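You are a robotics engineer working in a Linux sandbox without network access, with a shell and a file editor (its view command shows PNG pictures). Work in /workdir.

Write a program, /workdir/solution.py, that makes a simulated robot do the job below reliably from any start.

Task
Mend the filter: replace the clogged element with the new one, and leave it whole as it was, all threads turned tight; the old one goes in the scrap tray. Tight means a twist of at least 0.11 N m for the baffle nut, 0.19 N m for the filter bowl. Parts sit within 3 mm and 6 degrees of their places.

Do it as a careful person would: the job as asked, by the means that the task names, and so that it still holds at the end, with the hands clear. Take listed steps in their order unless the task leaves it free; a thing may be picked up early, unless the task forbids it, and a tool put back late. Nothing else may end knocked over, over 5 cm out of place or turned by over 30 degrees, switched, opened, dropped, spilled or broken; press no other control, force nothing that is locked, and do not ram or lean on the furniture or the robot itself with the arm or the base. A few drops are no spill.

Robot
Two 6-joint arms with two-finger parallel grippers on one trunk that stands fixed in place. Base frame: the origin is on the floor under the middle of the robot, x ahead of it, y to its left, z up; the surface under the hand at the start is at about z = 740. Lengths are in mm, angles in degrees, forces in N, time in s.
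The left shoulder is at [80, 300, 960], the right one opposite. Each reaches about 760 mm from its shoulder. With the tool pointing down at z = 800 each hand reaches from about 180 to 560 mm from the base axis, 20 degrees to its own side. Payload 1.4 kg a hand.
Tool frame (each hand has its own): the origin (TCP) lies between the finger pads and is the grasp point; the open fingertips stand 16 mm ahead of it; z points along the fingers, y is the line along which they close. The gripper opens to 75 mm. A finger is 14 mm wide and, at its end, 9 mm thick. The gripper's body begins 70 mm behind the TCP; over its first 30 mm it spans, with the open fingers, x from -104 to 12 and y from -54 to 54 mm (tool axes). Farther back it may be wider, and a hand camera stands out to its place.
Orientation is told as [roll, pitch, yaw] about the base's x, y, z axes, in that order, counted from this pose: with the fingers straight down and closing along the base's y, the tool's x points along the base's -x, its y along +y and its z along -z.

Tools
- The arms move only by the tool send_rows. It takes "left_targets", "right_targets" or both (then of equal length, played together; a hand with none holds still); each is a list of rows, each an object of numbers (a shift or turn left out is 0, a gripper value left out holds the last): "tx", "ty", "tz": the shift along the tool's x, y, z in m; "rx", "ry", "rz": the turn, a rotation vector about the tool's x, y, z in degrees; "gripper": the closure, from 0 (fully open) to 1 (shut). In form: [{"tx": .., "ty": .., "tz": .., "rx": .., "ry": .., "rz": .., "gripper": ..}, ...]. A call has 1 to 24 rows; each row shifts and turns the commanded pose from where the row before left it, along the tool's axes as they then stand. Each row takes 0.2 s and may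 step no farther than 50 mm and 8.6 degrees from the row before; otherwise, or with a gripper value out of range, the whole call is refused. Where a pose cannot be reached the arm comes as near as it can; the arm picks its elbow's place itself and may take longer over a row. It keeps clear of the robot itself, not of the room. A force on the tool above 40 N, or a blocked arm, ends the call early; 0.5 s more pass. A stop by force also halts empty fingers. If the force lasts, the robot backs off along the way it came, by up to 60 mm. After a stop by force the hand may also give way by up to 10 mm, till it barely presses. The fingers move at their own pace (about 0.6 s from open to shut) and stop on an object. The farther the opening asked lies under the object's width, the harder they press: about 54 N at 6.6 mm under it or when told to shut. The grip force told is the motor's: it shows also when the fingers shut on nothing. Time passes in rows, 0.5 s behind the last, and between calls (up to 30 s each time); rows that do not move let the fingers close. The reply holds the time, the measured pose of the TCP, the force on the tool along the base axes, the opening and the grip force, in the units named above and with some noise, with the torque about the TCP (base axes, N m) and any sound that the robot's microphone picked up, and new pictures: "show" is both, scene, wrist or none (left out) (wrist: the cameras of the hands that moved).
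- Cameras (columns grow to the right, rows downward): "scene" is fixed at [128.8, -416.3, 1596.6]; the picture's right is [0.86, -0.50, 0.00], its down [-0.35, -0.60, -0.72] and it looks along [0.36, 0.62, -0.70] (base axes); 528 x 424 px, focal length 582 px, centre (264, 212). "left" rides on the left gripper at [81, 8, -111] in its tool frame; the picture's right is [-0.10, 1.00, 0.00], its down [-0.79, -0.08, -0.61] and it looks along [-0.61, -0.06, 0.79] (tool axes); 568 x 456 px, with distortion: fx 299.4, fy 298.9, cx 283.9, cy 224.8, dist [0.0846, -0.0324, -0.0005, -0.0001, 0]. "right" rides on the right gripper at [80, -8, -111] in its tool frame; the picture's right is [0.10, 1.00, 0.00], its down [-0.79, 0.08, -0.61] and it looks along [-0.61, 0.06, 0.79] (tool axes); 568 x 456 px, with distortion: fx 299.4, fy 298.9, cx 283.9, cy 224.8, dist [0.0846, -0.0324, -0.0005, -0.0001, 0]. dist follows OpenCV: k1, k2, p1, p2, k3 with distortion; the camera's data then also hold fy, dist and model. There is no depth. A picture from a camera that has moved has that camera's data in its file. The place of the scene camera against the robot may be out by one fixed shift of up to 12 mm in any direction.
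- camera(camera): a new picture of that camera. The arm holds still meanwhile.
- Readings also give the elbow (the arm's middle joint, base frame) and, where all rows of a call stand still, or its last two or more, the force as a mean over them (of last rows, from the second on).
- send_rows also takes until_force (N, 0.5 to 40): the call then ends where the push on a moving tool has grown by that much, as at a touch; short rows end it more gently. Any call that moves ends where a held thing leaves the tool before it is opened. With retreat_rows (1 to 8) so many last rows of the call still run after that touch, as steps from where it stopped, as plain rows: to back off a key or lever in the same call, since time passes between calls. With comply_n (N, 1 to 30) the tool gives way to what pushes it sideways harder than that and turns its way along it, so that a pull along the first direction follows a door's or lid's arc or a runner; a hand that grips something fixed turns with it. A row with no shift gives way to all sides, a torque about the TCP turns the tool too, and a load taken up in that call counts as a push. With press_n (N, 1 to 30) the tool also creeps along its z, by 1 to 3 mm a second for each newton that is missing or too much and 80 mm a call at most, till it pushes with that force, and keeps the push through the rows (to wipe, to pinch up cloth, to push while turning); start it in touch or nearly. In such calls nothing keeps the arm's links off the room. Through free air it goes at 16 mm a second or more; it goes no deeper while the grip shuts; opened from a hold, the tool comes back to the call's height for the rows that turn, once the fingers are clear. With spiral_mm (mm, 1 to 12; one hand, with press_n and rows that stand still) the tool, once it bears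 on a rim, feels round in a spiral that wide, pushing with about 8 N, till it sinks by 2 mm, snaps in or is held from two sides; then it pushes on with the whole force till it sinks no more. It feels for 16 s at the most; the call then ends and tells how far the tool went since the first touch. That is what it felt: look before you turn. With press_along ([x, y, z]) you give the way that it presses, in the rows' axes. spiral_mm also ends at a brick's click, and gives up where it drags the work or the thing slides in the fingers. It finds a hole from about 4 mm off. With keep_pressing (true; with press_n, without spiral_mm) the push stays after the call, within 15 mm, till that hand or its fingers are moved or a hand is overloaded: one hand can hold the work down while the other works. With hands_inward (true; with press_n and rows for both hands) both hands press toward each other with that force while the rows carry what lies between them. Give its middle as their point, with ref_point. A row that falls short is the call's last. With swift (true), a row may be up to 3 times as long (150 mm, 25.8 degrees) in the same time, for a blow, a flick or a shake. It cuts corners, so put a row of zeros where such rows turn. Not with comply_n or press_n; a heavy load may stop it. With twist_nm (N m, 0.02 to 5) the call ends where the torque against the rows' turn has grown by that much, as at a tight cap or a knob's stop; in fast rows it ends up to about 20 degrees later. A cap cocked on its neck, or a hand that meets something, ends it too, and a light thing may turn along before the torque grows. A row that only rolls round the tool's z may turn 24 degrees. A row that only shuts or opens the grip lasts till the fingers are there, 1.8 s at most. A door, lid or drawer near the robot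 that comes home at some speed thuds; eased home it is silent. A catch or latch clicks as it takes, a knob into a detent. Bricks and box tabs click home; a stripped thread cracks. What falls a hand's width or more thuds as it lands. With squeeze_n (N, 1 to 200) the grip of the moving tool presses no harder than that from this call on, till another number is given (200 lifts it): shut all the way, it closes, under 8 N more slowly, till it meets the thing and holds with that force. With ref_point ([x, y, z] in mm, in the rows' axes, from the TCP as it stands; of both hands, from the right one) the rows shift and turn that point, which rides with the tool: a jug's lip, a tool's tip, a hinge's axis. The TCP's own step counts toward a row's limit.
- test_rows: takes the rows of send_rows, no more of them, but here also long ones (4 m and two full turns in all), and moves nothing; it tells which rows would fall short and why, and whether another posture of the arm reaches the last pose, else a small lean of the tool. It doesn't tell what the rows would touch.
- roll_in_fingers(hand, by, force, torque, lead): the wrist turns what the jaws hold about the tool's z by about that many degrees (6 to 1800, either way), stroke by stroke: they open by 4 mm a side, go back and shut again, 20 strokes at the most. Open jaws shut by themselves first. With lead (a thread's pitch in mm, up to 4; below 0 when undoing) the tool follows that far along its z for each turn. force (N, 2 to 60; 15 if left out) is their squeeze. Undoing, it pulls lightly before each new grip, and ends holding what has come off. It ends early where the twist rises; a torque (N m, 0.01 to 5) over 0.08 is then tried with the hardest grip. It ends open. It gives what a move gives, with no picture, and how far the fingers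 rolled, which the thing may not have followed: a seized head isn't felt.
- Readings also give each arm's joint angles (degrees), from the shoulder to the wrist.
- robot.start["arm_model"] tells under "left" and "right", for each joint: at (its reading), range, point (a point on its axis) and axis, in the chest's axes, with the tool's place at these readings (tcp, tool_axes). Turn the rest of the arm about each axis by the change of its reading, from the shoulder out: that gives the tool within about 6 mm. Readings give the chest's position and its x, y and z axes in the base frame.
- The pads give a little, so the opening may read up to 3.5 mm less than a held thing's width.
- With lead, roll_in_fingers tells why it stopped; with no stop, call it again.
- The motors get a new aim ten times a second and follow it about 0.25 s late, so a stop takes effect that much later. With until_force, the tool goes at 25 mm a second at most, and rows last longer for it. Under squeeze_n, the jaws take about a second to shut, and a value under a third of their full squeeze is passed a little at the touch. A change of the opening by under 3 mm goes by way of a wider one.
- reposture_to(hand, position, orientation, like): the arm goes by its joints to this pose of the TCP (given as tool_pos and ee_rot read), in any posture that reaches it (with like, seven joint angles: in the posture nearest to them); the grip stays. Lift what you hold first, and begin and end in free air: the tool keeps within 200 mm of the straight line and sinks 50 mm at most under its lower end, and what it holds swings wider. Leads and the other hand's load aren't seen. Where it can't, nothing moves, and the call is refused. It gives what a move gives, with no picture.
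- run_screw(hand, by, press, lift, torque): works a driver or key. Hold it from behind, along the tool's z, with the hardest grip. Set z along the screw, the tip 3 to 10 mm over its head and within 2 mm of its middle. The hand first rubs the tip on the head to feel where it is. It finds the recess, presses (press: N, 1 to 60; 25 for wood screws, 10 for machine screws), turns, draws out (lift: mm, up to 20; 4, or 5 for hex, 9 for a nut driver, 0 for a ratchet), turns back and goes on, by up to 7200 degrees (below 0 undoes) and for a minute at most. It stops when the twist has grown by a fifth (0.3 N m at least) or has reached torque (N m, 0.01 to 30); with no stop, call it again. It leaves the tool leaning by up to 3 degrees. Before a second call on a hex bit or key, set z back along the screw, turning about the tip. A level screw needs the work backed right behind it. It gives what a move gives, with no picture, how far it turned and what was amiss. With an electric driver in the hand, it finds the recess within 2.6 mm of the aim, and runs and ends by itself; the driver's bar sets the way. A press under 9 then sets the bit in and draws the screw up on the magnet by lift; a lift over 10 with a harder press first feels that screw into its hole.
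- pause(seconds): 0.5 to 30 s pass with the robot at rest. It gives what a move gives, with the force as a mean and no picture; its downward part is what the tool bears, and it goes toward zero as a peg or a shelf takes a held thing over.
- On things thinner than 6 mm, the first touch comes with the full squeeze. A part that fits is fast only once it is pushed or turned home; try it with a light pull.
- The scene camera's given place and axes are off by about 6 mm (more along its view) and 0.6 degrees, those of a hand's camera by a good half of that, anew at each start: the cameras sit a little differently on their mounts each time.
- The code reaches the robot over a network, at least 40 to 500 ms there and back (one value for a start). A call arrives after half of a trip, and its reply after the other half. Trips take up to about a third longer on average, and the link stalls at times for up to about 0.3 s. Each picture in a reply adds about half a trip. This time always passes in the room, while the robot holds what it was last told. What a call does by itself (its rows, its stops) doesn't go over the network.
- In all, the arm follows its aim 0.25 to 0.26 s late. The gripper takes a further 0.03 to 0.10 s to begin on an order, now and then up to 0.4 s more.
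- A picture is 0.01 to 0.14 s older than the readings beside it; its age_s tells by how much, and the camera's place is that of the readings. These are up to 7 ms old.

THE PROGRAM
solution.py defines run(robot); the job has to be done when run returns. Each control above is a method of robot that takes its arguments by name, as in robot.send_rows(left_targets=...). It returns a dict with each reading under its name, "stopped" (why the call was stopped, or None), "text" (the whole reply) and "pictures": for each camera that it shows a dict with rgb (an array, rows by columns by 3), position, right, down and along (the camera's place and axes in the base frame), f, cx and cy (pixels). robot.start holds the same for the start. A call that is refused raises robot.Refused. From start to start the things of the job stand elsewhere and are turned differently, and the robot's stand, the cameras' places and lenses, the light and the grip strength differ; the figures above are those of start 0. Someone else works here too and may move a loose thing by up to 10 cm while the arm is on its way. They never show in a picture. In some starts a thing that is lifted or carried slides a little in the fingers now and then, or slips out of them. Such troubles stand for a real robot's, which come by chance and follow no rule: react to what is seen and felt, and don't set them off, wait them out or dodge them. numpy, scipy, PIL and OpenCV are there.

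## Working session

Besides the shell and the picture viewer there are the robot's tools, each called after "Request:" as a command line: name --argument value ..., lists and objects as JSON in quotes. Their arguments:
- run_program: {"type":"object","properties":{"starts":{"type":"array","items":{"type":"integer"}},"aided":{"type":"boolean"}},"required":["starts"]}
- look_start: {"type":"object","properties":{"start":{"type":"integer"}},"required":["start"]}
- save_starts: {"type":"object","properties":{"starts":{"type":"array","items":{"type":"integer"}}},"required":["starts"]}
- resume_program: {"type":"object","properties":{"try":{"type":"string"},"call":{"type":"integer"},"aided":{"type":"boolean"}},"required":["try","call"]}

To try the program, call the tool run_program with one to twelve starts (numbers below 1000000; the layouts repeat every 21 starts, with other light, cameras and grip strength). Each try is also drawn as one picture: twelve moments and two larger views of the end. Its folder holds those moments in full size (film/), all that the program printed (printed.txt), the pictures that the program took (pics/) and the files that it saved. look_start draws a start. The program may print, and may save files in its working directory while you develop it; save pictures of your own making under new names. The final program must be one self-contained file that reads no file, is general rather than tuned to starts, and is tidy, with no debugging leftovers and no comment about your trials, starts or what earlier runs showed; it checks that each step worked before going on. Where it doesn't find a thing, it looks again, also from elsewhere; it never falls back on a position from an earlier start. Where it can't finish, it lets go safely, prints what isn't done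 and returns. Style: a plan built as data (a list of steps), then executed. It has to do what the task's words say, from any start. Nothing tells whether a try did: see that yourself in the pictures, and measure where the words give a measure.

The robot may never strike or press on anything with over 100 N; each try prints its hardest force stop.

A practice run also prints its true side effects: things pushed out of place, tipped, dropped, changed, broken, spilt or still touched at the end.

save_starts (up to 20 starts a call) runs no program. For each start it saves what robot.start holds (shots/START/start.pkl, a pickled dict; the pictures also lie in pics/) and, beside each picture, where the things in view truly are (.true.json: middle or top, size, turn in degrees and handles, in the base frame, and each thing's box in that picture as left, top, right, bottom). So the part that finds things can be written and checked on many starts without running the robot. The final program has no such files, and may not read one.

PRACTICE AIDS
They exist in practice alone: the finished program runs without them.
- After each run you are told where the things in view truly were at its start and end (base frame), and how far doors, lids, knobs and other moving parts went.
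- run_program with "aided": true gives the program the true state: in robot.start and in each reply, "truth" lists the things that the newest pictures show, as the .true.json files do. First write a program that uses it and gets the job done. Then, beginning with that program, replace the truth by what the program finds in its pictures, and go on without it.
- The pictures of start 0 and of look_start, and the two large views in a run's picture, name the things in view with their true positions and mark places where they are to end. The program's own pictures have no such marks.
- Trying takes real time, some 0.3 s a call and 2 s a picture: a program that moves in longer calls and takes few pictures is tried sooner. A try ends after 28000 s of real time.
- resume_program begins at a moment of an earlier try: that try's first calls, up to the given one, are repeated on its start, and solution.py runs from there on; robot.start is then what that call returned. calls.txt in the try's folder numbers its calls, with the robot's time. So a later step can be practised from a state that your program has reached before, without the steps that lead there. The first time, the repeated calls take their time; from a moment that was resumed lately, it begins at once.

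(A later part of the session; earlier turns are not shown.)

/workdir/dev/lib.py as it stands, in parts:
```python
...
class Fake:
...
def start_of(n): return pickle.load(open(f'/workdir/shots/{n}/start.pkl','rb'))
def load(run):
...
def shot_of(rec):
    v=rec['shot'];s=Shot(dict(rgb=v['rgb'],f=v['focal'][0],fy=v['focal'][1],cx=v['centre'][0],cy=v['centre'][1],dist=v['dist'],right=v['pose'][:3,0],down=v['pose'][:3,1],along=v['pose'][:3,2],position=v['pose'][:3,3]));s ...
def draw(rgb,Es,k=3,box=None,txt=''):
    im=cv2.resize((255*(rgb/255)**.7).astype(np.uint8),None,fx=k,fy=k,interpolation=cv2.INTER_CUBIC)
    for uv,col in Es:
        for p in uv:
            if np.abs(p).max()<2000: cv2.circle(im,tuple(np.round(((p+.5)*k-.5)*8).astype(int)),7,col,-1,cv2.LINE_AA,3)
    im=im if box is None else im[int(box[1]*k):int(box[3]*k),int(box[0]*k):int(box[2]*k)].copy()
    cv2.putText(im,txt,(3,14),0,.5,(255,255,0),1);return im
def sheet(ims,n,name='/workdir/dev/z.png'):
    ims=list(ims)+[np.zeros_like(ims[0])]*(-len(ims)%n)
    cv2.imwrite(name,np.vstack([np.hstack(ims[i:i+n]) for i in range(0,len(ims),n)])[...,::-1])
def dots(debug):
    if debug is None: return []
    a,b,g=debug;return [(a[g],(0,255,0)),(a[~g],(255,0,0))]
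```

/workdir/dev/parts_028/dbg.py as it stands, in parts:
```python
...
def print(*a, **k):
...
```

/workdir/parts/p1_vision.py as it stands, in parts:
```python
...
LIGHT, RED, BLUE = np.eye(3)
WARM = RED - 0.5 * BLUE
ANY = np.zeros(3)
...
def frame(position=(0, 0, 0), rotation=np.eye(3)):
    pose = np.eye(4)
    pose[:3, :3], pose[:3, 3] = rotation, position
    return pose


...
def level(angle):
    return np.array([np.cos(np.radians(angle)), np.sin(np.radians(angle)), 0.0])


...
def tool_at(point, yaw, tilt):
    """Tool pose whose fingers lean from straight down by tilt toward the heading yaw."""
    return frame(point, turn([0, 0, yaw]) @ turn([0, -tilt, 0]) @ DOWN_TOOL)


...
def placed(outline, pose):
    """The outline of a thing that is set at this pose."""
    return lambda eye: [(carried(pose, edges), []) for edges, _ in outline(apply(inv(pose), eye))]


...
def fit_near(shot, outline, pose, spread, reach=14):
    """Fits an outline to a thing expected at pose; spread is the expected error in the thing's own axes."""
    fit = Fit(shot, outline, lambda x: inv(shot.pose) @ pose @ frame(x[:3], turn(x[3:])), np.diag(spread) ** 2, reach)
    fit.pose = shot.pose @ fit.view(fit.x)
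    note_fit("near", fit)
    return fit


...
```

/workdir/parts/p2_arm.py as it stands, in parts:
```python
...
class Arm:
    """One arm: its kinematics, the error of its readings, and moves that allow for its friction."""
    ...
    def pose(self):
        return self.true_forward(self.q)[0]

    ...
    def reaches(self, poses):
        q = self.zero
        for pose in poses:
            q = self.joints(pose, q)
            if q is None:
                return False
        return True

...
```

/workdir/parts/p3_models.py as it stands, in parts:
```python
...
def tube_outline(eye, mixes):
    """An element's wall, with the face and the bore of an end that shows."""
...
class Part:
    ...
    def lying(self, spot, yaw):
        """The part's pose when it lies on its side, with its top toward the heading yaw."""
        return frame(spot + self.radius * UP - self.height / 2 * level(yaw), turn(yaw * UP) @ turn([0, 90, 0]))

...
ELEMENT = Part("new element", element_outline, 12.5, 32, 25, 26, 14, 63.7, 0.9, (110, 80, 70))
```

```bash
cd /workdir; cat > dev/lg.sh <<'E'
# lg.sh run pattern before after [nth]   (fits left out unless F=1)
f=/tmp/lg.txt; if [ -n "$F" ]; then grep -v CHECKPOINT /workdir/runs/$1/debug.txt; else grep -v -E "CHECKPOINT|^  fit" /workdir/runs/$1/debug.txt; fi > $f
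n=$(grep -n -E "$2" $f | sed -n "${5:-1}p" | cut -d: -f1); a=$((n-$3)); [ $a -lt 1 ] && a=1
sed -n "$a,$((n+$4))p" $f | sed 's/  */ /g' | cut -c1-${W:-170}
E
for run in 029_start0 029_start1 029_start4 029_start9; do echo "--- $run"; W=175 sh dev/lg.sh $run "doesn't stand" 24 0 1; done
```

```text
--- 029_start0
 84 t=315.9 l p=[377.98 -3.25 989.6 ] lead=[ 0.01 0.24 0.09 0.31 -0.21 -0.49] F=[-0.2, 1.1, 0.0] T=[0.0, 0.01, 0.01] w=74.9 g=0.1 
 86 t=329.3 l p=[462.37 179.57 989.27] lead=[-0.06 1.16 -1.41 0.72 0.27 -0.4 ] F=[-2.5, 0.7, -0.6] T=[0.02, -0.02, 0.02] w=74.9 g=0.2 
 88 t=345.3 l p=[278.65 -90.57 992.3 ] lead=[ 0.06 1.85 -1.97 0.86 -0.14 -0.41] F=[-1.8, 3.2, -2.4] T=[-0.04, -0.01, 0.04] w=74.9 g=0.1 
 90 t=357.3 l p=[348.34 277.63 988.93] lead=[-0.14 0.74 -0.76 -0.17 -0.35 -0.42] F=[-1.3, 0.8, -0.4] T=[-0.01, 0.04, 0.0] w=74.9 g=0.0 
 92 t=370.0 l p=[291.43 319.8 982.35] lead=[-0.33 -0.66 0.96 0.15 -0.58 -0.51] F=[0.7, 0.0, 0.6] T=[0.01, 0.01, 0.01] w=74.9 g=0.0 
 93 t=373.2 r p=[ 464.19 -180.17 991.08] lead=[ 0.32 0.56 -0.06 -0.06 -0.22 -0.35] F=[-2.8, -0.5, -2.4] T=[-0.01, -0.02, 0.0] w=75.0 g=0.1 
 95 t=385.3 r p=[ 350.96 -254.39 993.24] lead=[-0.27 -0.51 1.03 -0.9 -0.42 -0.66] F=[1.2, 0.5, 0.5] T=[0.0, 0.02, -0.03] w=75.0 g=0.2 
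 found new element at [374.66 31.77 741.34] axis [-0.29 -0.96 0. ]
 every row is in reach
 best_pose right merit 163.7 at [373.24 27.03 758.79] yaw 73 tilt 45
 98 t=402.1 r p=[343.99 -63.13 875.44] lead=[ 0.09 0.82 0.78 -0.9 0.58 0.23] F=[0.1, -0.8, 1.0] T=[0.01, -0.01, 0.03] w=54.1 g=0.1 
 99 t=403.1 r p=[344.54 -63.22 875.68] lead=[ 0.08 0. -0. 0.11 0.07 0.01] F=[0.0, -0.1, -0.8] T=[0.0, 0.02, 0.03] w=54.1 g=0.0 
 101 t=406.6 r p=[369.21 0.01 802.31] lead=[ 0.33 0.9 -0.97 -0.96 0.57 0.55] F=[-0.3, -1.7, 0.1] T=[0.0, 0.03, 0.05] w=54.1 g=0.1 
 103 t=409.9 r p=[376.77 30.78 760.93] lead=[ 0.37 0.92 -0.85 -0.85 0.68 0.48] F=[0.0, -1.9, 0.6] T=[0.01, 0.02, 0.03] w=54.1 g=0.0 
 105 t=413.9 r p=[376.95 30.51 761.29] lead=[ 0.07 0.05 0.01 -0.09 0.09 0.06] F=[0.4, 0.2, -0.1] T=[0.0, 0.02, -0.02] w=24.0 g=13.6 
 106 t=415.7 r p=[376.63 29.5 785.6 ] lead=[ 0.07 -1.19 -1.19 0.98 -0.01 -0.02] F=[-0.8, -0.7, -1.3] T=[0.0, -0.01, 0.0] w=24.0 g=13.7 
 every row is in reach
 best_pose right merit -22.8 at [ 373.29 -103.79 768.94] yaw -14 tilt -8
 109 t=451.9 r p=[ 373.14 -103.28 886.17] lead=[-0.29 0.77 0.93 -0.51 0.24 0.61] F=[0.0, 0.7, 1.4] T=[0.04, 0.04, 0.05] w=23.9 g=13.3 
 111 t=454.4 r p=[ 371.71 -103.71 826.12] lead=[ 0.13 0.81 0.73 -0.59 0.69 0.72] F=[1.3, 0.3, 1.3] T=[0.01, 0.02, -0.03] w=23.9 g=13.5 
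 113 t=456.9 r p=[ 372.11 -103.39 774.97] lead=[-0.25 0.97 0.72 -0.51 0.12 0.52] F=[-0.1, -0.7, -0.1] T=[0.0, 0.0, 0.05] w=23.9 g=13.3 
 114 t=458.6 r p=[ 373. -103.38 771.15] lead=[-0.2 2. 1. -1.59 0.74 0.13] F=[-1.0, -1.0, 4.4] T=[0.0, 0.0, -0.02] w=23.9 g=13.6 
 115 t=460.2 r p=[ 372.2 -102.4 771.77] lead=[-0.15 0.08 -0.01 -0.11 0.07 -0.07] F=[0.5, -0.1, -0.4] T=[-0.02, -0.01, 0.01] w=53.8 g=0.1 
 116 t=462.5 r p=[ 370.4 -102.5 852.1] lead=[-0.09 -1.15 -1.01 0.43 0.03 0.07] F=[-0.4, -0.7, -1.3] T=[0.01, 0.01, 0.02] w=53.8 g=0.0 
Trouble at 'drop new element 0': the new element doesn't stand where it was put.
--- 029_start1
 112 t=329.7 l p=[347.03 31.37 876.41] lead=[0. 0. 0. 0. 0. 0.] F=[-0.6, -0.3, -0.3] T=[0.01, 0.02, 0.0] w=55.0 g=0.0 
 113 t=332.9 l p=[400.92 -27.13 901.06] lead=[ 0.15 0.68 -0.54 -1.3 0.68 0.66] F=[-0.9, 0.6, 0.8] T=[0.06, -0.01, -0.03] w=74.9 g=0.1 
 115 t=336.7 l p=[276.35 97.12 992.87] lead=[-0.13 -0.53 0.91 0.69 0.4 0.44] F=[0.7, -1.6, 0.6] T=[0.0, -0.05, 0.03] w=74.9 g=0.0 
 found new element at [328.52 64.46 735.47] axis [ 0.49 -0.87 0. ]
===== drop new element 2 3_fetch t = 336.7 wall 12:34:51 cpu 164 MB 208
 117 t=349.8 l p=[253.45 129.1 991.93] lead=[-0.23 -0.46 0.69 0.32 0.11 0.31] F=[1.1, -0.6, 0.7] T=[0.0, 0.01, 0.01] w=74.9 g=0.1 
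 found new element at [327.83 64.28 736.61] axis [ 0.49 -0.87 0. ]
 every row is in reach
 best_pose left merit 167.7 at [325.41 68.6 754.06] yaw -61 tilt 45
 120 t=366.0 l p=[275.69 153.11 868.65] lead=[ 0.48 0.78 0.31 -0.92 0.72 0.6 ] F=[-0.2, -0.3, 0.9] T=[-0.02, 0.03, -0.03] w=53.8 g=0.0 
 121 t=366.9 l p=[276.22 153.16 868.9 ] lead=[ 0.03 0.02 0.01 0.1 -0.08 -0.13] F=[0.2, -0.2, 0.1] T=[0.02, 0.03, 0.0] w=53.8 g=0.2 
 123 t=370.3 l p=[308.46 94.21 792.79] lead=[ 0.27 0.53 -0.57 -1.09 0.55 0.47] F=[-0.8, 0.8, 0.4] T=[0.03, 0.01, -0.03] w=53.8 g=0.1 
 125 t=373.4 l p=[320.97 69.9 757.52] lead=[ 0.33 0.75 -0.65 -0.93 0.41 0.31] F=[-0.6, 1.2, 1.0] T=[0.02, 0.02, -0.03] w=53.8 g=0.1 
 127 t=375.0 l p=[320.93 69.66 757.63] lead=[-0. 0.77 -0.01 -1.1 -0.84 0.03] F=[-1.2, 1.0, 0.7] T=[0.0, 0.05, -0.02] w=53.8 g=0.0 
 128 t=378.5 l p=[321.26 70.17 757.84] lead=[ 0.1 0.08 -0. -0.1 0.01 0.06] F=[-0.3, 1.2, 0.4] T=[-0.02, 0.0, 0.0] w=24.1 g=13.9 
 129 t=380.4 l p=[322.27 69.77 784.48] lead=[ 0.03 -0.98 -0.91 0.83 -0.01 0.03] F=[-0.4, -0.4, -1.1] T=[-0.01, -0.02, -0.02] w=24.1 g=13.9 
 every row is in reach
 best_pose left merit -23.5 at [355.15 81.15 767.99] yaw -6 tilt -8
 132 t=415.9 l p=[353.42 80.59 886.65] lead=[-0.39 0.89 0.98 -0.94 -0.19 0.44] F=[0.3, 0.2, 1.3] T=[0.05, 0.04, -0.06] w=24.1 g=14.1 
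 134 t=418.4 l p=[353.01 81.4 825.62] lead=[-0.31 0.68 1.05 -1.12 0.07 0.18] F=[-0.3, -0.3, 1.0] T=[0.01, -0.01, 0.02] w=24.1 g=13.8 
 136 t=420.8 l p=[352.34 82.16 773.65] lead=[-0.29 1. 0.54 -0.73 0.02 0.08] F=[0.6, -0.5, 1.4] T=[0.01, 0.01, -0.03] w=24.1 g=14.7 
 137 t=422.6 l p=[353.16 81.46 767.58] lead=[-0.3 1.84 0.62 -1.28 0.04 0.07] F=[0.4, -0.2, 5.5] T=[0.04, 0.0, 0.01] w=24.1 g=13.7 
 138 t=424.3 l p=[352.65 81.45 768.44] lead=[-0.02 0.04 0.1 -0.29 0.07 0.04] F=[-0.6, 0.5, -0.2] T=[0.0, 0.0, 0.01] w=53.9 g=0.0 
 139 t=426.6 l p=[351.74 81.81 848.2 ] lead=[-0.04 -1.13 -1.13 0.75 0. 0.09] F=[0.3, 1.1, -0.8] T=[-0.03, -0.01, -0.01] w=53.9 g=0.1 
Trouble at 'drop new element 2': the new element doesn't stand where it was put.
--- 029_start4
===== drop new element 0 1_fetch t = 276.5 wall 12:33:48 cpu 162 MB 209
 75 t=278.6 r p=[ 291.29 -319.19 981.51] lead=[-0.38 -0.81 0.92 -0.53 -0.47 -0.52] F=[1.6, -0.3, 0.9] T=[0.02, 0.0, -0.03] w=74.8 g=0.0 
 76 t=281.3 l p=[291.88 166.97 984.82] lead=[ 0.19 0.39 -1.33 -0.1 0.13 0.35] F=[-0.8, 1.4, -1.8] T=[0.02, -0.01, -0.01] w=74.9 g=0.1 
 78 t=294.9 l p=[357.45 145.45 987.54] lead=[-0.37 1.02 -1.42 0.6 0.4 0.35] F=[-1.3, 0.3, -1.8] T=[-0.05, -0.04, 0.0] w=74.9 g=0.2 
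 80 t=309.2 l p=[262.61 75.3 989.33] lead=[ 0.27 -0.43 0.08 -0.22 0.11 0.48] F=[1.1, -0.9, 0.9] T=[0.07, 0.03, 0.0] w=74.9 g=0.1 
 82 t=323.9 l p=[349.02 277.38 986.85] lead=[-0.2 0.5 -1. 0.32 0.28 0.01] F=[-1.4, 0.1, -0.2] T=[-0.01, -0.01, 0.04] w=74.9 g=0.0 
 found new element at [381.18 116.6 734.12] axis [ 0.29 -0.96 0. ]
 every row is in reach
 best_pose left merit 172.6 at [379.73 121.34 751.57] yaw -73 tilt 45
 85 t=338.3 l p=[348.33 213.52 866.96] lead=[ 0.59 0.91 0.25 -0.8 0.41 0.59] F=[0.3, 0.2, 0.5] T=[-0.01, 0.0, 0.05] w=53.8 g=0.1 
 86 t=339.1 l p=[348.48 213.84 867.11] lead=[ 0.07 0.02 0.01 0. 0. -0.08] F=[0.9, -0.2, 0.1] T=[0.01, -0.01, 0.0] w=53.8 g=0.0 
 88 t=342.6 l p=[369.96 146.01 794.2 ] lead=[ 0.26 0.98 -0.74 -1.06 0.73 0. ] F=[-1.7, 1.2, 0.6] T=[-0.05, 0.02, -0.01] w=53.8 g=0.0 
 90 t=345.5 l p=[371.76 124.42 757.94] lead=[ 0.52 1.09 -1.08 -1.26 0.84 0.12] F=[-2.3, 1.5, 2.8] T=[-0.03, -0.05, 0.04] w=53.5 g=0.2 
 92 t=347.0 l p=[371.89 124.6 757.67] lead=[ 0.05 1.5 0. -2.91 -1.15 -0.02] F=[-2.7, 1.6, 5.1] T=[0.09, -0.04, 0.11] w=53.5 g=0.1 
 93 t=350.5 l p=[373.07 124.44 758.59] lead=[ 0.03 0.12 -0.01 0.21 -0. -0.01] F=[-1.4, -0.2, 0.1] T=[0.0, 0.0, 0.02] w=24.1 g=14.6 
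 94 t=352.1 l p=[373.51 125. 783.28] lead=[ 0.1 -1.28 -1. 0.98 -0. 0.11] F=[-0.8, -0.8, -1.5] T=[0.02, -0.03, -0.02] w=24.1 g=14.6 
 every row is in reach
 best_pose left merit -23.5 at [378.93 76.76 772.14] yaw -66 tilt -5
 97 t=386.5 l p=[377.22 77.7 889.63] lead=[ 0.14 1.29 0.15 -0.34 0.87 0.49] F=[-0.1, 0.5, 0.8] T=[-0.03, 0.03, 0.01] w=24.1 g=14.6 
 99 t=389.0 l p=[379.25 73.51 822.33] lead=[-0.43 0.86 0.84 -0.64 -0.73 -0.49] F=[-0.1, -0.9, 0.4] T=[0.05, 0.04, -0.01] w=24.1 g=15.0 
 101 t=391.3 l p=[377.22 74.98 771.94] lead=[-0.48 0.71 1.29 -1.71 -0.2 -0.13] F=[0.5, -0.1, 4.0] T=[-0.01, -0.02, 0.0] w=24.1 g=14.8 
 102 t=393.0 l p=[377.11 74.59 771.15] lead=[-0.49 2.06 1.72 -3.42 -0.71 -0.18] F=[0.9, 0.4, 9.1] T=[-0.03, 0.03, 0.0] w=24.0 g=15.0 
 103 t=394.4 l p=[377.02 74.53 772.08] lead=[-0.06 0.13 -0.01 -0.11 -0.11 0.02] F=[1.1, -0.1, -0.6] T=[-0.01, 0.0, 0.02] w=54.0 g=0.0 
 104 t=396.7 l p=[376.99 75.1 851.16] lead=[ 0.01 -1.36 -0.91 0.67 -0.06 0.21] F=[-0.4, -0.1, -1.1] T=[-0.01, -0.02, -0.01] w=54.0 g=0.0 
Trouble at 'drop new element 0': the new element doesn't stand where it was put.
--- 029_start9
 156 t=518.3 l p=[391.42 195.75 987.24] lead=[ 0.15 0.77 -1.22 0.81 -0.24 -0.15] F=[-1.4, 0.5, -1.6] T=[-0.03, -0.04, 0.04] w=74.6 g=0.1 
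 158 t=530.8 l p=[463.96 179.66 990.96] lead=[-0.03 1.16 -1.08 0.79 0.27 0.53] F=[-2.5, 1.1, -0.5] T=[0.02, -0.06, -0.03] w=74.6 g=0.1 
 160 t=545.1 l p=[361.38 146.47 988.12] lead=[ 0.33 -0.91 0.37 -0.31 0.06 0.46] F=[2.0, -0.2, 1.0] T=[0.03, 0.02, -0.01] w=74.6 g=0.1 
 162 t=560.3 l p=[352.16 278.67 990.14] lead=[ 0.05 -0.89 0.73 -0.21 0.17 -0.38] F=[0.9, 0.3, 0.5] T=[-0.02, 0.02, 0.01] w=74.6 g=0.1 
 found new element at [490.1 155.07 734.43] axis [ 0.4 -0.92 0. ]
 every row is in reach
 best_pose left merit 172.7 at [488.12 159.61 751.88] yaw -66 tilt 45
 165 t=577.2 l p=[446.01 248.6 867.01] lead=[ 0.55 1.32 -0.17 -0.48 0.18 0.82] F=[1.0, 1.2, 0.9] T=[-0.01, 0.02, -0.04] w=53.7 g=0.0 
 166 t=578.1 l p=[446.33 248.9 867.39] lead=[ 0.05 0.02 0.04 0.03 0.02 -0.09] F=[-0.5, -0.4, -0.8] T=[0.0, 0.01, 0.02] w=53.7 g=0.1 
 168 t=581.4 l p=[469.28 184.15 789.05] lead=[ 0.17 1.36 -1.6 -0.22 0.54 0.21] F=[-1.6, 1.7, 1.0] T=[-0.01, 0.02, -0.05] w=53.7 g=0.0 
 170 t=584.2 l p=[481.68 161.63 755.28] lead=[ 0.3 1.13 -0.96 -0.92 0.7 0.52] F=[-1.2, 1.2, 0.8] T=[-0.02, 0.03, -0.01] w=53.7 g=0.1 
 172 t=585.7 l p=[483.01 161.16 753.95] lead=[ 0.02 1.09 0.03 -1.34 -0.87 0.04] F=[-1.3, 0.8, 1.2] T=[0.0, -0.02, -0.01] w=53.7 g=0.0 
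 173 t=586.8 l p=[485.28 160.17 755.57] lead=[ 0.05 0.02 0.02 -1.13 -0.88 -0.01] F=[0.4, 0.2, 0.2] T=[0.03, 0.02, 0.02] w=53.7 g=0.0 
 174 t=587.8 l p=[484.69 159.75 755.64] lead=[ 0.07 1.13 -0.07 0.8 -0.71 -0.02] F=[-0.7, -0.1, 0.0] T=[0.04, -0.04, -0.01] w=53.7 g=0.0 
 175 t=591.1 l p=[484.72 159.58 755.9 ] lead=[-0.02 0.03 0. -0.02 0.02 0.02] F=[0.2, 0.5, 0.0] T=[0.03, 0.02, -0.01] w=23.4 g=14.7 
 176 t=592.8 l p=[483.6 159.67 778.51] lead=[ 0.01 -1.47 -1.13 1.03 0.03 0.01] F=[-0.6, -0.6, -0.6] T=[0.02, -0.03, -0.03] w=23.4 g=14.7 
 every row is in reach
 best_pose left merit -22.8 at [362.77 49.03 767.67] yaw 6 tilt -2
 179 t=628.3 l p=[361.98 49.62 883.98] lead=[ 0.25 0.98 0.38 -0.24 0.19 0.64] F=[0.5, -0.5, 1.1] T=[0.01, 0.02, -0.03] w=23.4 g=14.8 
 181 t=630.5 l p=[361.91 50.8 826.82] lead=[ 0.3 1.23 0.54 -0.42 0.47 0.56] F=[0.1, 0.5, 0.3] T=[-0.02, 0.06, -0.04] w=23.4 g=15.2 
 183 t=632.8 l p=[361.43 51.75 778.93] lead=[ 0.35 1.19 0.45 -0.46 0.57 0.62] F=[0.8, 0.0, 0.5] T=[-0.01, 0.04, -0.05] w=23.4 g=15.1 
 184 t=634.5 l p=[361.69 51.22 769.56] lead=[ 0.33 1.39 0.75 -1. 0.09 0.1 ] F=[0.5, 0.2, 5.3] T=[0.06, 0.0, 0.0] w=23.4 g=14.3 
 185 t=635.9 l p=[362.34 51.97 770.2 ] lead=[ 0.14 0.13 -0.06 0.01 -0.02 0.01] F=[-0.4, -0.6, 0.5] T=[-0.04, 0.05, 0.04] w=54.4 g=0.1 
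 186 t=638.2 l p=[360.52 52.49 848.6 ] lead=[ 0.37 -1.76 -0.43 0.37 0.02 0.5 ] F=[0.0, 1.0, -0.9] T=[-0.01, -0.01, -0.05] w=54.4 g=0.1 
Trouble at 'drop new element 1': the new element doesn't stand where it was put.
```

```bash
cd /workdir; cat > dev/t.py <<'E'
import sys;sys.path.insert(0,'/workdir/dev')
from lib import *
a=Arm(Fake(start_of(0)),'left');print(a.limits,a.zero)
for tilt in (-45,-35,-23,-10,45,55,65):
    print('tilt',tilt)
    for z in (765,810,850,885,920):
        row_=''
        for r in range(200,680,30):
            p=np.r_[a.pivots[0][:2]+r*level(-30),z]
            row_+='#' if a.reaches([tool_at(p,-30,tilt)]) else '.'
        print('  ',z,row_)
E
python3 dev/t.py
```

```text
[[-141.  166.]
 [ -81.  111.]
 [   9.  168.]
 [ -81.   81.]
 [   9.  171.]
 [-111.  111.]] [ 0.03 26.45 93.76 59.47 89.63 -0.61]
tilt -45Traceback (most recent call last):
  File "/workdir/dev/t.py", line 9, in <module>
    p=np.r_[a.pivots[0][:2]+r*level(-30),z]
            ~~~~~~~~~~~~~~~^~~~~~~~~~~~~
ValueError: operands could not be broadcast together with shapes (2,) (3,) 
```

```bash
cd /workdir; sed -i 's/r\*level(-30),z/r*level(-30)[:2],z/' dev/t.py; python3 dev/t.py
```

```text
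[[-141.  166.]
 [ -81.  111.]
 [   9.  168.]
 [ -81.   81.]
 [   9.  171.]
 [-111.  111.]] [ 0.03 26.45 93.76 59.47 89.63 -0.61]
tilt -45
   765 ##..............
   810 #...............
   850 ................
   885 ................
   920 ................
tilt -35
   765 ####............
   810 ###.............
   850 ##..............
   885 #...............
   920 ................
tilt -23
   765 ######..........
   810 ######..........
   850 #####...........
   885 ###.............
   920 #...............
tilt -10
   765 #########.......
   810 ########........
   850 #######.........
   885 #######.........
   920 #####...........
tilt 45
   765 ...#############
   810 ...#############
   850 ..##############
   885 ################
   920 ###############.
tilt 55
   765 ....############
   810 ....############
   850 ...#############
   885 ..##############
   920 ################
tilt 65
   765 .......#########
   810 .....###########
   850 .....###########
   885 ....############
   920 ...#############
```

```bash
cd /workdir; cat dev/slides.py; grep -H -E "slipped|shifted in" runs/*/debug.txt | cut -c1-160; nproc; free -g
```

```text
import sys;sys.path.insert(0,'/workdir/dev')
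from lib import *
for run in sorted(glob.glob('/workdir/runs/'+sys.argv[1]+'/log.pkl')):
    d=pickle.load(open(run,'rb'));out=[]
    for i,r in enumerate(d['shots']):
        if not 20<r['width']<49: continue
        T=[t for t in r['truth'] or [] if 'centre' in t and t['name'] in ("baffle nut", "filter bowl", "element", "clogged element") and norm(np.array(t['centre'])-r['pose'][:3,3])<45]
        name={0:'element',1:'nut',2:'bowl'}[int(r['width']>27)+int(r['width']>38)]
        T=[t for t in T if name in t['name']]
        if T: out.append(f"{T[0]['name'][:1] if name=='element' else name[0]}{r['pose'][2,3]-T[0]['foot_top_z'][0]:.0f}"+(f"/{T[0]['tilt']}" if T[0]['tilt']>5 else ''))
    print(run.split('/')[-2],*out)
2
               total        used        free      shared  buff/cache   available
Mem:               3           0           3           0           0           3
Swap:              0           0           0
```

```bash
cd /workdir; grep -H -E "^Trouble|Trouble" runs/0[12]*/printed.txt | grep -v "^runs/029" | cut -c1-170; python3 dev/slides.py '02[3-8]*' | cut -c1-400
```

```text
runs/012_start3/printed.txt:    raise Trouble(f"a pose is out of the {self.side} arm's reach")
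runs/012_start3/printed.txt:<run_path>.Trouble: a pose is out of the left arm's reach
runs/014_start3/printed.txt:    raise Trouble(f"the {self.load.name} slipped out of the fingers")
runs/014_start3/printed.txt:<run_path>.Trouble: the baffle nut slipped out of the fingers
runs/016_start3/printed.txt:    raise Trouble(f"the fingers missed the {part.name}")
runs/016_start3/printed.txt:<run_path>.Trouble: the fingers missed the baffle nut
runs/017_start3/printed.txt:    raise Trouble(f"the {part.name} doesn't stand where it was put")
runs/017_start3/printed.txt:<run_path>.Trouble: the baffle nut doesn't stand where it was put
runs/018_start3/printed.txt:    raise Trouble(f"the {part.name} doesn't show on the filter")
runs/018_start3/printed.txt:<run_path>.Trouble: the clogged element doesn't show on the filter
runs/019_start3/printed.txt:    raise Trouble(f"the {part.name} has been moved")
runs/019_start3/printed.txt:<run_path>.Trouble: the new element has been moved
runs/020_start3/printed.txt:    raise Trouble(f"the {part.name} has been moved")
runs/020_start3/printed.txt:<run_path>.Trouble: the new element has been moved
runs/021_start3/printed.txt:    raise Trouble(f"the {self.side} arm stopped: {self.reply['stopped']}")
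runs/021_start3/printed.txt:<run_path>.Trouble: the left arm stopped: stopped in row 1 (left hand): the force on the tool passed its limit at 40 N (the readings are from 
runs/022_start3/printed.txt:    raise Trouble(f"the {self.side} arm fell short")
runs/022_start3/printed.txt:<run_path>.Trouble: the left arm fell short
runs/023_start3/printed.txt:    raise Trouble(f"the {part.name} has been moved")
runs/023_start3/printed.txt:<run_path>.Trouble: the bowl has been moved
runs/025_start0/printed.txt:Trouble at 'unscrew the bowl': the filter isn't where it was.
runs/025_start0/printed.txt:Trouble at 'unscrew the bowl': the filter isn't where it was.
runs/025_start0/printed.txt:Trouble at 'unscrew the bowl': the filter isn't where it was.
runs/025_start0/printed.txt:Trouble at 'unscrew the bowl': the filter isn't where it was.
runs/025_start0/printed.txt:Trouble at 'unscrew the bowl': the filter isn't where it was.
runs/025_start10/printed.txt:Trouble at 'unscrew the bowl': the filter isn't where it was.
runs/025_start10/printed.txt:Trouble at 'unscrew the bowl': a pose is out of the left arm's reach.
runs/025_start10/printed.txt:Trouble at 'unscrew the bowl': a pose is out of the left arm's reach.
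runs/025_start10/printed.txt:Trouble at 'unscrew the bowl': a pose is out of the left arm's reach.
runs/025_start10/printed.txt:Trouble at 'unscrew the bowl': a pose is out of the left arm's reach.
runs/025_start10/printed.txt:Trouble at 'let go safely': a pose is out of the left arm's reach.
runs/025_start10/printed.txt:Trouble at 'let go safely': a pose is out of the left arm's reach.
runs/025_start10/printed.txt:Trouble at 'let go safely': a pose is out of the left arm's reach.
runs/025_start10/printed.txt:Trouble at 'let go safely': a pose is out of the left arm's reach.
runs/025_start10/printed.txt:Trouble at 'let go safely': a pose is out of the left arm's reach.
runs/025_start14/printed.txt:Trouble at 'unscrew the bowl': the filter isn't where it was.
runs/025_start5/printed.txt:Trouble at 'unscrew the bowl': the filter isn't where it was.
runs/025_start5/printed.txt:Trouble at 'unscrew the bowl': the filter isn't where it was.
runs/025_start5/printed.txt:Trouble at 'unscrew the bowl': the filter isn't where it was.
runs/025_start5/printed.txt:Trouble at 'unscrew the bowl': the filter isn't where it was.
runs/025_start5/printed.txt:Trouble at 'unscrew the bowl': the filter isn't where it was.
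runs/025_start7/printed.txt:Trouble at 'unscrew the bowl': the filter isn't where it was.
runs/025_start7/printed.txt:Trouble at 'unscrew the bowl': the filter isn't where it was.
runs/025_start7/printed.txt:Trouble at 'unscrew the bowl': the filter isn't where it was.
runs/025_start7/printed.txt:Trouble at 'unscrew the bowl': the filter isn't where it was.
runs/025_start7/printed.txt:Trouble at 'unscrew the bowl': the filter isn't where it was.
runs/026_start0/printed.txt:Trouble at 'fit the new element': the filter isn't where it was.
runs/026_start0/printed.txt:Trouble at 'fit the new element': the filter isn't where it was.
runs/026_start0/printed.txt:Trouble at 'fit the new element': the filter isn't where it was.
runs/026_start0/printed.txt:Trouble at 'fit the new element': the filter isn't where it was.
runs/026_start0/printed.txt:Trouble at 'fit the new element': the filter isn't where it was.
runs/026_start10/printed.txt:Trouble at 'screw the baffle nut on': the baffle nut has been moved.
runs/026_start10/printed.txt:Trouble at 'screw the baffle nut on': the baffle nut has been moved.
runs/026_start10/printed.txt:Trouble at 'screw the baffle nut on': the baffle nut has been moved.
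runs/026_start10/printed.txt:Trouble at 'screw the baffle nut on': the baffle nut has been moved.
runs/026_start10/printed.txt:Trouble at 'screw the baffle nut on': the baffle nut has been moved.
runs/026_start11/printed.txt:Trouble at 'scrap the clogged element': the left arm stopped: stopped in row 12 (left hand): the held thing left the tool; the commanded pose
runs/026_start13/printed.txt:Trouble at 'unscrew the bowl': a pose is out of the left arm's reach.
runs/026_start13/printed.txt:Trouble at 'unscrew the bowl': a pose is out of the left arm's reach.
runs/026_start13/printed.txt:Trouble at 'unscrew the bowl': a pose is out of the left arm's reach.
runs/026_start13/printed.txt:Trouble at 'unscrew the bowl': a pose is out of the left arm's reach.
runs/026_start13/printed.txt:Trouble at 'unscrew the bowl': a pose is out of the left arm's reach.
runs/026_start13/printed.txt:Trouble at 'let go safely': a pose is out of the left arm's reach.
runs/026_start13/printed.txt:Trouble at 'let go safely': a pose is out of the left arm's reach.
runs/026_start13/printed.txt:Trouble at 'let go safely': a pose is out of the left arm's reach.
runs/026_start13/printed.txt:Trouble at 'let go safely': a pose is out of the left arm's reach.
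runs/026_start13/printed.txt:Trouble at 'let go safely': a pose is out of the left arm's reach.
runs/026_start4/printed.txt:Trouble at 'unscrew the bowl': the left arm fell short.
runs/026_start4/printed.txt:Trouble at 'fit the new element': the filter isn't where it was.
runs/026_start4/printed.txt:Trouble at 'fit the new element': the filter isn't where it was.
runs/026_start4/printed.txt:Trouble at 'fit the new element': the filter isn't where it was.
runs/026_start4/printed.txt:Trouble at 'fit the new element': the filter isn't where it was.
runs/026_start4/printed.txt:Trouble at 'fit the new element': the filter isn't where it was.
runs/026_start4/printed.txt:Trouble at 'let go safely': the new element doesn't stand where it was put.
runs/026_start5/printed.txt:Trouble at 'screw the baffle nut on': the baffle nut doesn't go into its place.
runs/026_start5/printed.txt:Trouble at 'screw the baffle nut on': the baffle nut doesn't go into its place.
runs/026_start5/printed.txt:Trouble at 'screw the baffle nut on': the baffle nut doesn't go into its place.
runs/026_start5/printed.txt:Trouble at 'screw the baffle nut on': the baffle nut doesn't go into its place.
runs/026_start5/printed.txt:Trouble at 'screw the baffle nut on': the baffle nut doesn't go into its place.
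runs/026_start7/printed.txt:Trouble at 'screw the bowl on': the filter isn't where it was.
runs/026_start7/printed.txt:Trouble at 'screw the bowl on': the filter isn't where it was.
runs/026_start9/printed.txt:Trouble at 'screw the baffle nut on': the baffle nut has been moved.
runs/026_start9/printed.txt:Trouble at 'screw the baffle nut on': the baffle nut has been moved.
runs/026_start9/printed.txt:Trouble at 'screw the bowl on': the filter isn't where it was.
runs/028_start15/printed.txt:Trouble at 'unscrew the baffle nut': the left arm stopped: stopped in row 6 (left hand): the held thing left the tool; the commanded pose is 
runs/028_start15/printed.txt:Trouble at 'screw the bowl on': the filter isn't where it was.
runs/028_start15/printed.txt:Trouble at 'screw the bowl on': the filter isn't where it was.
runs/028_start15/printed.txt:Trouble at 'screw the bowl on': the filter isn't where it was.
runs/028_start15/printed.txt:Trouble at 'screw the bowl on': the filter isn't where it was.
runs/028_start15/printed.txt:Trouble at 'screw the bowl on': the filter isn't where it was.
runs/028_start15/printed.txt:Trouble at 'let go safely': there is no room for the bowl.
runs/028_start15/printed.txt:Trouble at 'let go safely': there is no room for the bowl.
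runs/028_start15/printed.txt:Trouble at 'let go safely': there is no room for the bowl.
runs/028_start15/printed.txt:Trouble at 'let go safely': the left arm stopped: stopped in row 12 (left hand): the held thing left the tool; the commanded pose is now the 
runs/028_start15/printed.txt:Trouble at 'let go safely': the bowl can't be found.
runs/028_start18/printed.txt:Trouble at 'fit the new element': no hand can get at the new element.
runs/028_start18/printed.txt:Trouble at 'fit the new element': no hand can get at the new element.
runs/028_start18/printed.txt:Trouble at 'fit the new element': no hand can get at the new element.
runs/028_start18/printed.txt:Trouble at 'fit the new element': no hand can get at the new element.
runs/028_start18/printed.txt:Trouble at 'fit the new element': no hand can get at the new element.
runs/028_start20/printed.txt:Trouble at 'screw the baffle nut on': a pose is out of the left arm's reach.
runs/028_start20/printed.txt:Trouble at 'screw the baffle nut on': the fingers missed the baffle nut.
runs/028_start20/printed.txt:Trouble at 'screw the baffle nut on': the fingers missed the baffle nut.
runs/028_start20/printed.txt:Trouble at 'screw the baffle nut on': the fingers missed the baffle nut.
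runs/028_start20/printed.txt:Trouble at 'screw the baffle nut on': the fingers missed the baffle nut.
runs/028_start21/printed.txt:Trouble at 'scrap the clogged element': the clogged element isn't in the tray.
runs/028_start21/printed.txt:Trouble at 'scrap the clogged element': the clogged element can't be found.
runs/028_start21/printed.txt:Trouble at 'scrap the clogged element': the clogged element can't be found.
runs/028_start21/printed.txt:Trouble at 'scrap the clogged element': the clogged element can't be found.
runs/028_start21/printed.txt:Trouble at 'scrap the clogged element': the clogged element can't be found.
runs/028_start26/printed.txt:Trouble at 'screw the bowl on': the bowl has been moved.
023_start3
025_start0
025_start1 b50 b48 b52 b53 b52 b49 b50 b51 b49 b49 b48 b48 b49 b49 b48 b47
025_start10
025_start14 b50 b48 b48 b49 b51 b48 b51 b52 b52 b49 b52 b54 b50 b51 b50 b50 b50 b50 b48 b46
025_start5
025_start7
026_start0 b50 b51 b51 n20 n18 n19 c26 c24 c23 e23 e17 e17 e17 e17 e17 e15 e16
026_start10 b52 b50 b50 n22 n19 n19 c25 c22 c22 e28 e28 e25 e27 e27 e27 e27 e27 e28 e25 e26 e26 e26 e28 e25
026_start11 b51 b51 b51 n23 n21 n20 c27 c26 c24 c25 e33 e30 e28 e28 e28 e28 e28 e28 e27 e28 e29 e27 e26 e29 n22 n23 n22 n21 n22 n19 n20 n20 n21 n20 n20 n20 b49 b53 b51 b52 b49 b53 b48 b50 b50 b50 b50 b50 b49 b49
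026_start13
026_start4 b51 b52 b51 n17 n18 n17 c24 c24 c24 e19 e21 e21 e21 e21 e22 e16 e17
026_start5 b51 b50 b50 n21 n20 n21 c26 c24 c24 e28 e28 e26 e27 e28 e28 e27 e28 e28 e26 e27 n22 n21 n22 n22 n21 n21 n21 n21 n21 n21 n21 n21 n21 n24 n20 n21 n20 n21 n21 n21 n21 n23 n20 n21 n21 n21 n21 n21 n21 n21 n24 n20 n21 n21 n21 n21 n21 n21 n22 n21 n21 n21 n22 n22 n23 n22 n20 n21 n21 n21 n21 n24 n20 n21 n21 n21 n21 n21 n22 n22 n24 n21 n22 n21 n21 n22 n22 n22 n23 n21 n22 n21 n21 n22 n22 n22 n22 n
026_start7 b50 b52 b53 n20 n21 n21 c26 c24 c24 e28 e28 e28 e30 e26 e29 e27 e30 e26 e27 e27 e27 n21 n21 n21 n21 n22 n22 n21 n22 n21 n20 n21 b54 b53 b53 b55 b51 b54 b53 b53 b53 b52 b52 b52 b51 b51 b50 b51 b51 b51 b49 b50 b49 b50 b49 b49 b49 b49 b48 b50 b48 b48 b50 b51 b51 b51 b50 b50 b50 b50 b50 b49 b50 b48 b48
026_start9 b51 b51 b51 n22 n20 n20 c26 c22 c21 e29 e25 e26 e27 e26 e27 e26 e27 e24 e26 e25 e26 e25 n19 n21 n19 n19 n20 n20 n19 n18 n19 n18 n19 n18 b50 b52 b52 b52 b50 b53 b51 b52 b52 b51 b53 b51 b51 b52 b51 b51 b51 b53 b50 b51 b50 b51 b50 b50 b50 b51 b50 b50 b50 b50 b50 b51 b51 b50 b51 b50 b51 b51 b50 b51 b51 b50 b51 b50 b49 b50 b50 b50 b50 b49 b50 b50 b49 b49 b49 b49 b49 b49 b48
028_start12 b50 b47 b47 n21 n18 n18 c27 c23 c24 e22 e23 e28 e28 e28 e27 e27 e28 e27 e27 n20 n20 n22 n22 n22 n22 n22 n21 b51 b52 b52 b52 b53 b52 b52 b52 b51 b51 b51
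028_start15 b50 b49 b49 n19 n18 n18 c25 c23 c22 e30 e27 e28 e29 e28 e28 e28 e28 e27 e28 e28 e28 n19 n22 n20 n22 n21 n21 n21 n21 n22 n21 b71 b77 b76/6 b77/6 b77/6 b70/53 b65/61 b65/62 b64/61 b63/62 b63/62 b64/62 b61/63 b60/63 b60/64 b61/63 b60/63 b61/63 b60/64 b62/62 b60/63 b61/63 b60/63 b62/62 b60/63 b60/63 b61/63 b60/63 b62/60 b68/60 b61/61 b62/61 b67/60 b62/60 b68/60 b67/61 b68/60 b66/61 b66/60 
028_start16 b48 b47 b47 n20 n18 n19 c26 c22 c22 e27 e27 e26 e27 e25 e26 e25 e25 n19 n19 n20 n20 n21 n19 n20 n20 n21 n21 b49 b52 b53 b51 b51 b51 b51 b51 b50 b51 b51
028_start17 b51 b52 b52 n20 n24 n23 c27 c25 c25 e29 e28 e28 e27 e27 e27 e28 e27 e26 e26 n25 n21 n21 n22 n22 n22 n22 n22 b51 b52 b52 b53 b53 b52 b52 b52 b52 b52 b52 b50
028_start18 b83/11 b82/22 b83/23 n20 n19 n19 c27 c23 c24
028_start19 b51 b47 b47 n21 n22 n22 c26 c23 c24 e28 e28 e29 e28 e28 e27 e27 e27 e27 n21 n18 n19 n19 n19 n18 n19 n18 n18 b51 b54 b54 b51 b53 b51 b52 b52 b51 b51 b51 b51 b50
028_start20 b49 b47 b47 n18 n20 n20 c25 c22 c22 e21 e24 e26 e26 e25 e25 e26 e25 e25 e26 n20 n20 n20 n20 n20 n20 n19 n19
028_start21 b65 b65 b64 n20 n18 n19 c26 c24 c24
028_start25 b50 b53 b54/6 n18 n18 n17 c25 c23 c23 e25 e22 e23 e23 e24 e22 e24 e22 n19 n19 n20 n21 n21 n20 n21 n20 n20 b51 b51 b53 b52 b53 b52 b51 b51 b52 b50 b52 b49
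028_start26 b52 b51 b52 n21 n21 n21 c25 c22 c22 e29 e30 e26 e28 e29 e27 e29 e28 e27 e27 e28 e28 n22 n20 n20 n21 n19 n20 n20 b50 b52 b51 b52 b53 b51 b50 b51 b52 b50
028_start6 b51 b50 b48 n20 n20 n19 c26 c21 c22 e28 e29 e28 e29 e29 e28 e28 e28 e27 e27 n20 n19 n19 n21 n20 n20 n21 n20 n20 b52 b51 b51 b51 b50 b50 b50 b51 b51 b51 b49
028_start8 b56 b50 b49 n24 n23 n22 c26 c19 c19 e29 e29 e27 e28 e28 e27 e27 e27 n23 n19 n19 n21 n20 n20 n20 n20 b52 b55 b53 b51 b50 b51 b51 b51 b51 b50
```

```bash
cd /workdir; cat > dev/t.py <<'E'
import sys;sys.path.insert(0,'/workdir/dev')
from lib import *
a=Arm(Fake(start_of(0)),'left')
for tilt in (-45,-35,-23,45,55):
    print('tilt',tilt)
    for swing in (45,60,75,90,105,120):
        out=''
        for z in (765,885,920):
            row_=''
            for r in range(200,680,30):
                p=np.r_[a.pivots[0][:2]+r*level(-30)[:2],z]
                row_+='#' if a.reaches([tool_at(p,-30+swing,tilt)]) else '.'
            out+='  '+row_
        print('  %4d'%swing,out)
E
python3 dev/t.py
```

```text
tilt -45
    45   ####............  ................  ................
    60   #####...........  ##..............  ................
    75   ########........  #####...........  ###.............
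    90   ##########......  #########.......  #######.........
   105   ############....  ############....  ###########.....
   120   #############...  #############...  #############...
tilt -35
    45   ######..........  ###.............  ................
    60   #######.........  ####............  ##..............
    75   #########.......  #######.........  #####...........
    90   ###########.....  #########.......  ########........
   105   ############....  ############....  ###########.....
   120   #############...  #############...  #############...
tilt -23
    45   ########........  #####...........  ###.............
    60   #########.......  ######..........  #####...........
    75   ##########......  ########........  #######.........
    90   ###########.....  ##########......  #########.......
   105   ############....  ############....  ###########.....
   120   ############....  ############....  ############....
tilt 45
    45   .##############.  ##############..  ##############..
    60   ##############..  #############...  #############...
    75   ############....  ############....  ###########.....
    90   ....#######.....  ....#####.......  ....###.........
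   105   ................  ................  ................
   120   ................  ................  ................
tilt 55
    45   .###############  ###############.  ###############.
    60   ##############..  ##############..  #############...
    75   ..##########....  ..##########....  ..#########.....
    90   ................  ................  ................
   105   ................  ................  ................
   120   ................  ................  ................
```

```bash
cd /workdir; cat > dev/t.py <<'E'
import sys;sys.path.insert(0,'/workdir/dev')
from lib import *
import lib,time
note_fit=lib.note_fit=lambda *a:None
cs=pickle.load(open('/tmp/lying.pkl','rb'))
res={}
for name,mixes in dict(any=(ANY,ANY,ANY),light=(ANY,ANY,-LIGHT),mix=(ANY,ANY,WARM-.5*LIGHT)).items():
    sh=[];er=[]
    for run,i,r,t in cs[::2]:
        s=shot_of(r);c=np.array(t['centre']);pose=ELEMENT.lying(np.r_[c[:2],740],t['yaw']+90)
        posture=frame(rotation=pose[:3,:3])
        fit=fit_near(s,placed(lambda eye:tube_outline(eye,mixes),posture),frame(pose[:3,3]),[8,8,4,4,4,15],30)
        sh.append(fit.share);er.append([*fit.x[:3],fit.x[5],fit.count])
    res[name]=np.array(sh);er=np.array(er)
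    print(name,np.percentile(sh,[5,10,25,50,75]),np.median(np.abs(er),0))
print([(cs[::2][k][0][9:],cs[::2][k][1],cs[::2][k][3]['yaw'],round(res['any'][k],2),round(res['light'][k],2)) for k in np.where(res['any']<.75)[0]])
E
python3 dev/t.py
```

```text
any [0.67 0.72 0.77 0.84 0.9 ] [ 3.4   3.52  2.65  1.34 49.  ]
light [0.69 0.72 0.75 0.83 0.89] [ 3.45  3.61  2.82  1.34 48.  ]
mix [0.69 0.72 0.77 0.83 0.89] [ 3.41  3.63  2.57  1.27 49.  ]
[('0', 12, 165.0, np.float64(0.73), np.float64(0.72)), ('0', 14, 165.0, np.float64(0.67), np.float64(0.72)), ('0', 31, 165.0, np.float64(0.69), np.float64(0.73)), ('0', 47, 81.0, np.float64(0.66), np.float64(0.61)), ('0', 56, 81.0, np.float64(0.73), np.float64(0.73)), ('0', 65, 81.0, np.float64(0.72), np.float64(0.64)), ('1', 39, -151.0, np.float64(0.64), np.float64(0.64)), ('4', 15, 16.0, np.float64(0.72), np.float64(0.78)), ('4', 17, 16.0, np.float64(0.73), np.float64(0.72)), ('4', 19, 16.0, np.float64(0.67), np.float64(0.69)), ('4', 26, 16.0, np.float64(0.72), np.float64(0.72)), ('4', 37, 16.0, np.float64(0.73), np.float64(0.72)), ('4', 46, -31.0, np.float64(0.62), np.float64(0.63)), ('4', 55, -31.0, np.float64(0.6), np.float64(0.6)), ('5', 13, -112.0, np.float64(0.72), np.float64(0.73)), ('5', 37, -113.0, np.float64(0.73), np.float64(0.75)), ('5', 69, 41.0, np.float64(0.67), np.float64(0.61)), ('5', 96, 11.0, np.float64(0.72), np.float64(0.7)), ('7', 14, 2.0, np.float64(0.72), np.float64(0.72)), ('7', 24, 2.0, np.float64(0.67), np.float64(0.69)), ('7', 32, 2.0, np.float64(0.73), np.float64(0.72)), ('7', 34, 2.0, np.float64(0.72), np.float64(0.72))]
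```

```bash
cd /workdir; cat > dev/t2.py <<'E'
import sys;sys.path.insert(0,'/workdir/dev')
from lib import *
import lib,time
note_fit=lib.note_fit=lambda *a:None
cs=pickle.load(open('/tmp/lying.pkl','rb'))
want=[('0',12),('0',14),('0',31),('0',47),('1',39),('4',15),('4',19),('4',46),('4',55),('5',13),('5',69),('5',96),('7',14),('7',24),('7',34)]
ims=[]
for run,i,r,t in cs:
    if (run[9:],i) not in want: continue
    s=shot_of(r);c=np.array(t['centre']);pose=ELEMENT.lying(np.r_[c[:2],740],t['yaw']+90)
    posture=frame(rotation=pose[:3,:3])
    fit=fit_near(s,placed(lambda eye:tube_outline(eye,(ANY,ANY,ANY)),posture),frame(pose[:3,3]),[8,8,4,4,4,15],30)
    u=fit.debug[0].mean(0);u=np.clip(u,40,s.size-40).round()
    ims.append(draw(s.rgb,dots(fit.debug),4,(u[0]-40,u[1]-40,u[0]+40,u[1]+40),f"{run[9:]} {i} {fit.share:.2f}"))
sheet(ims,5)
E
python3 dev/t2.py
```

```text
(no output)
```

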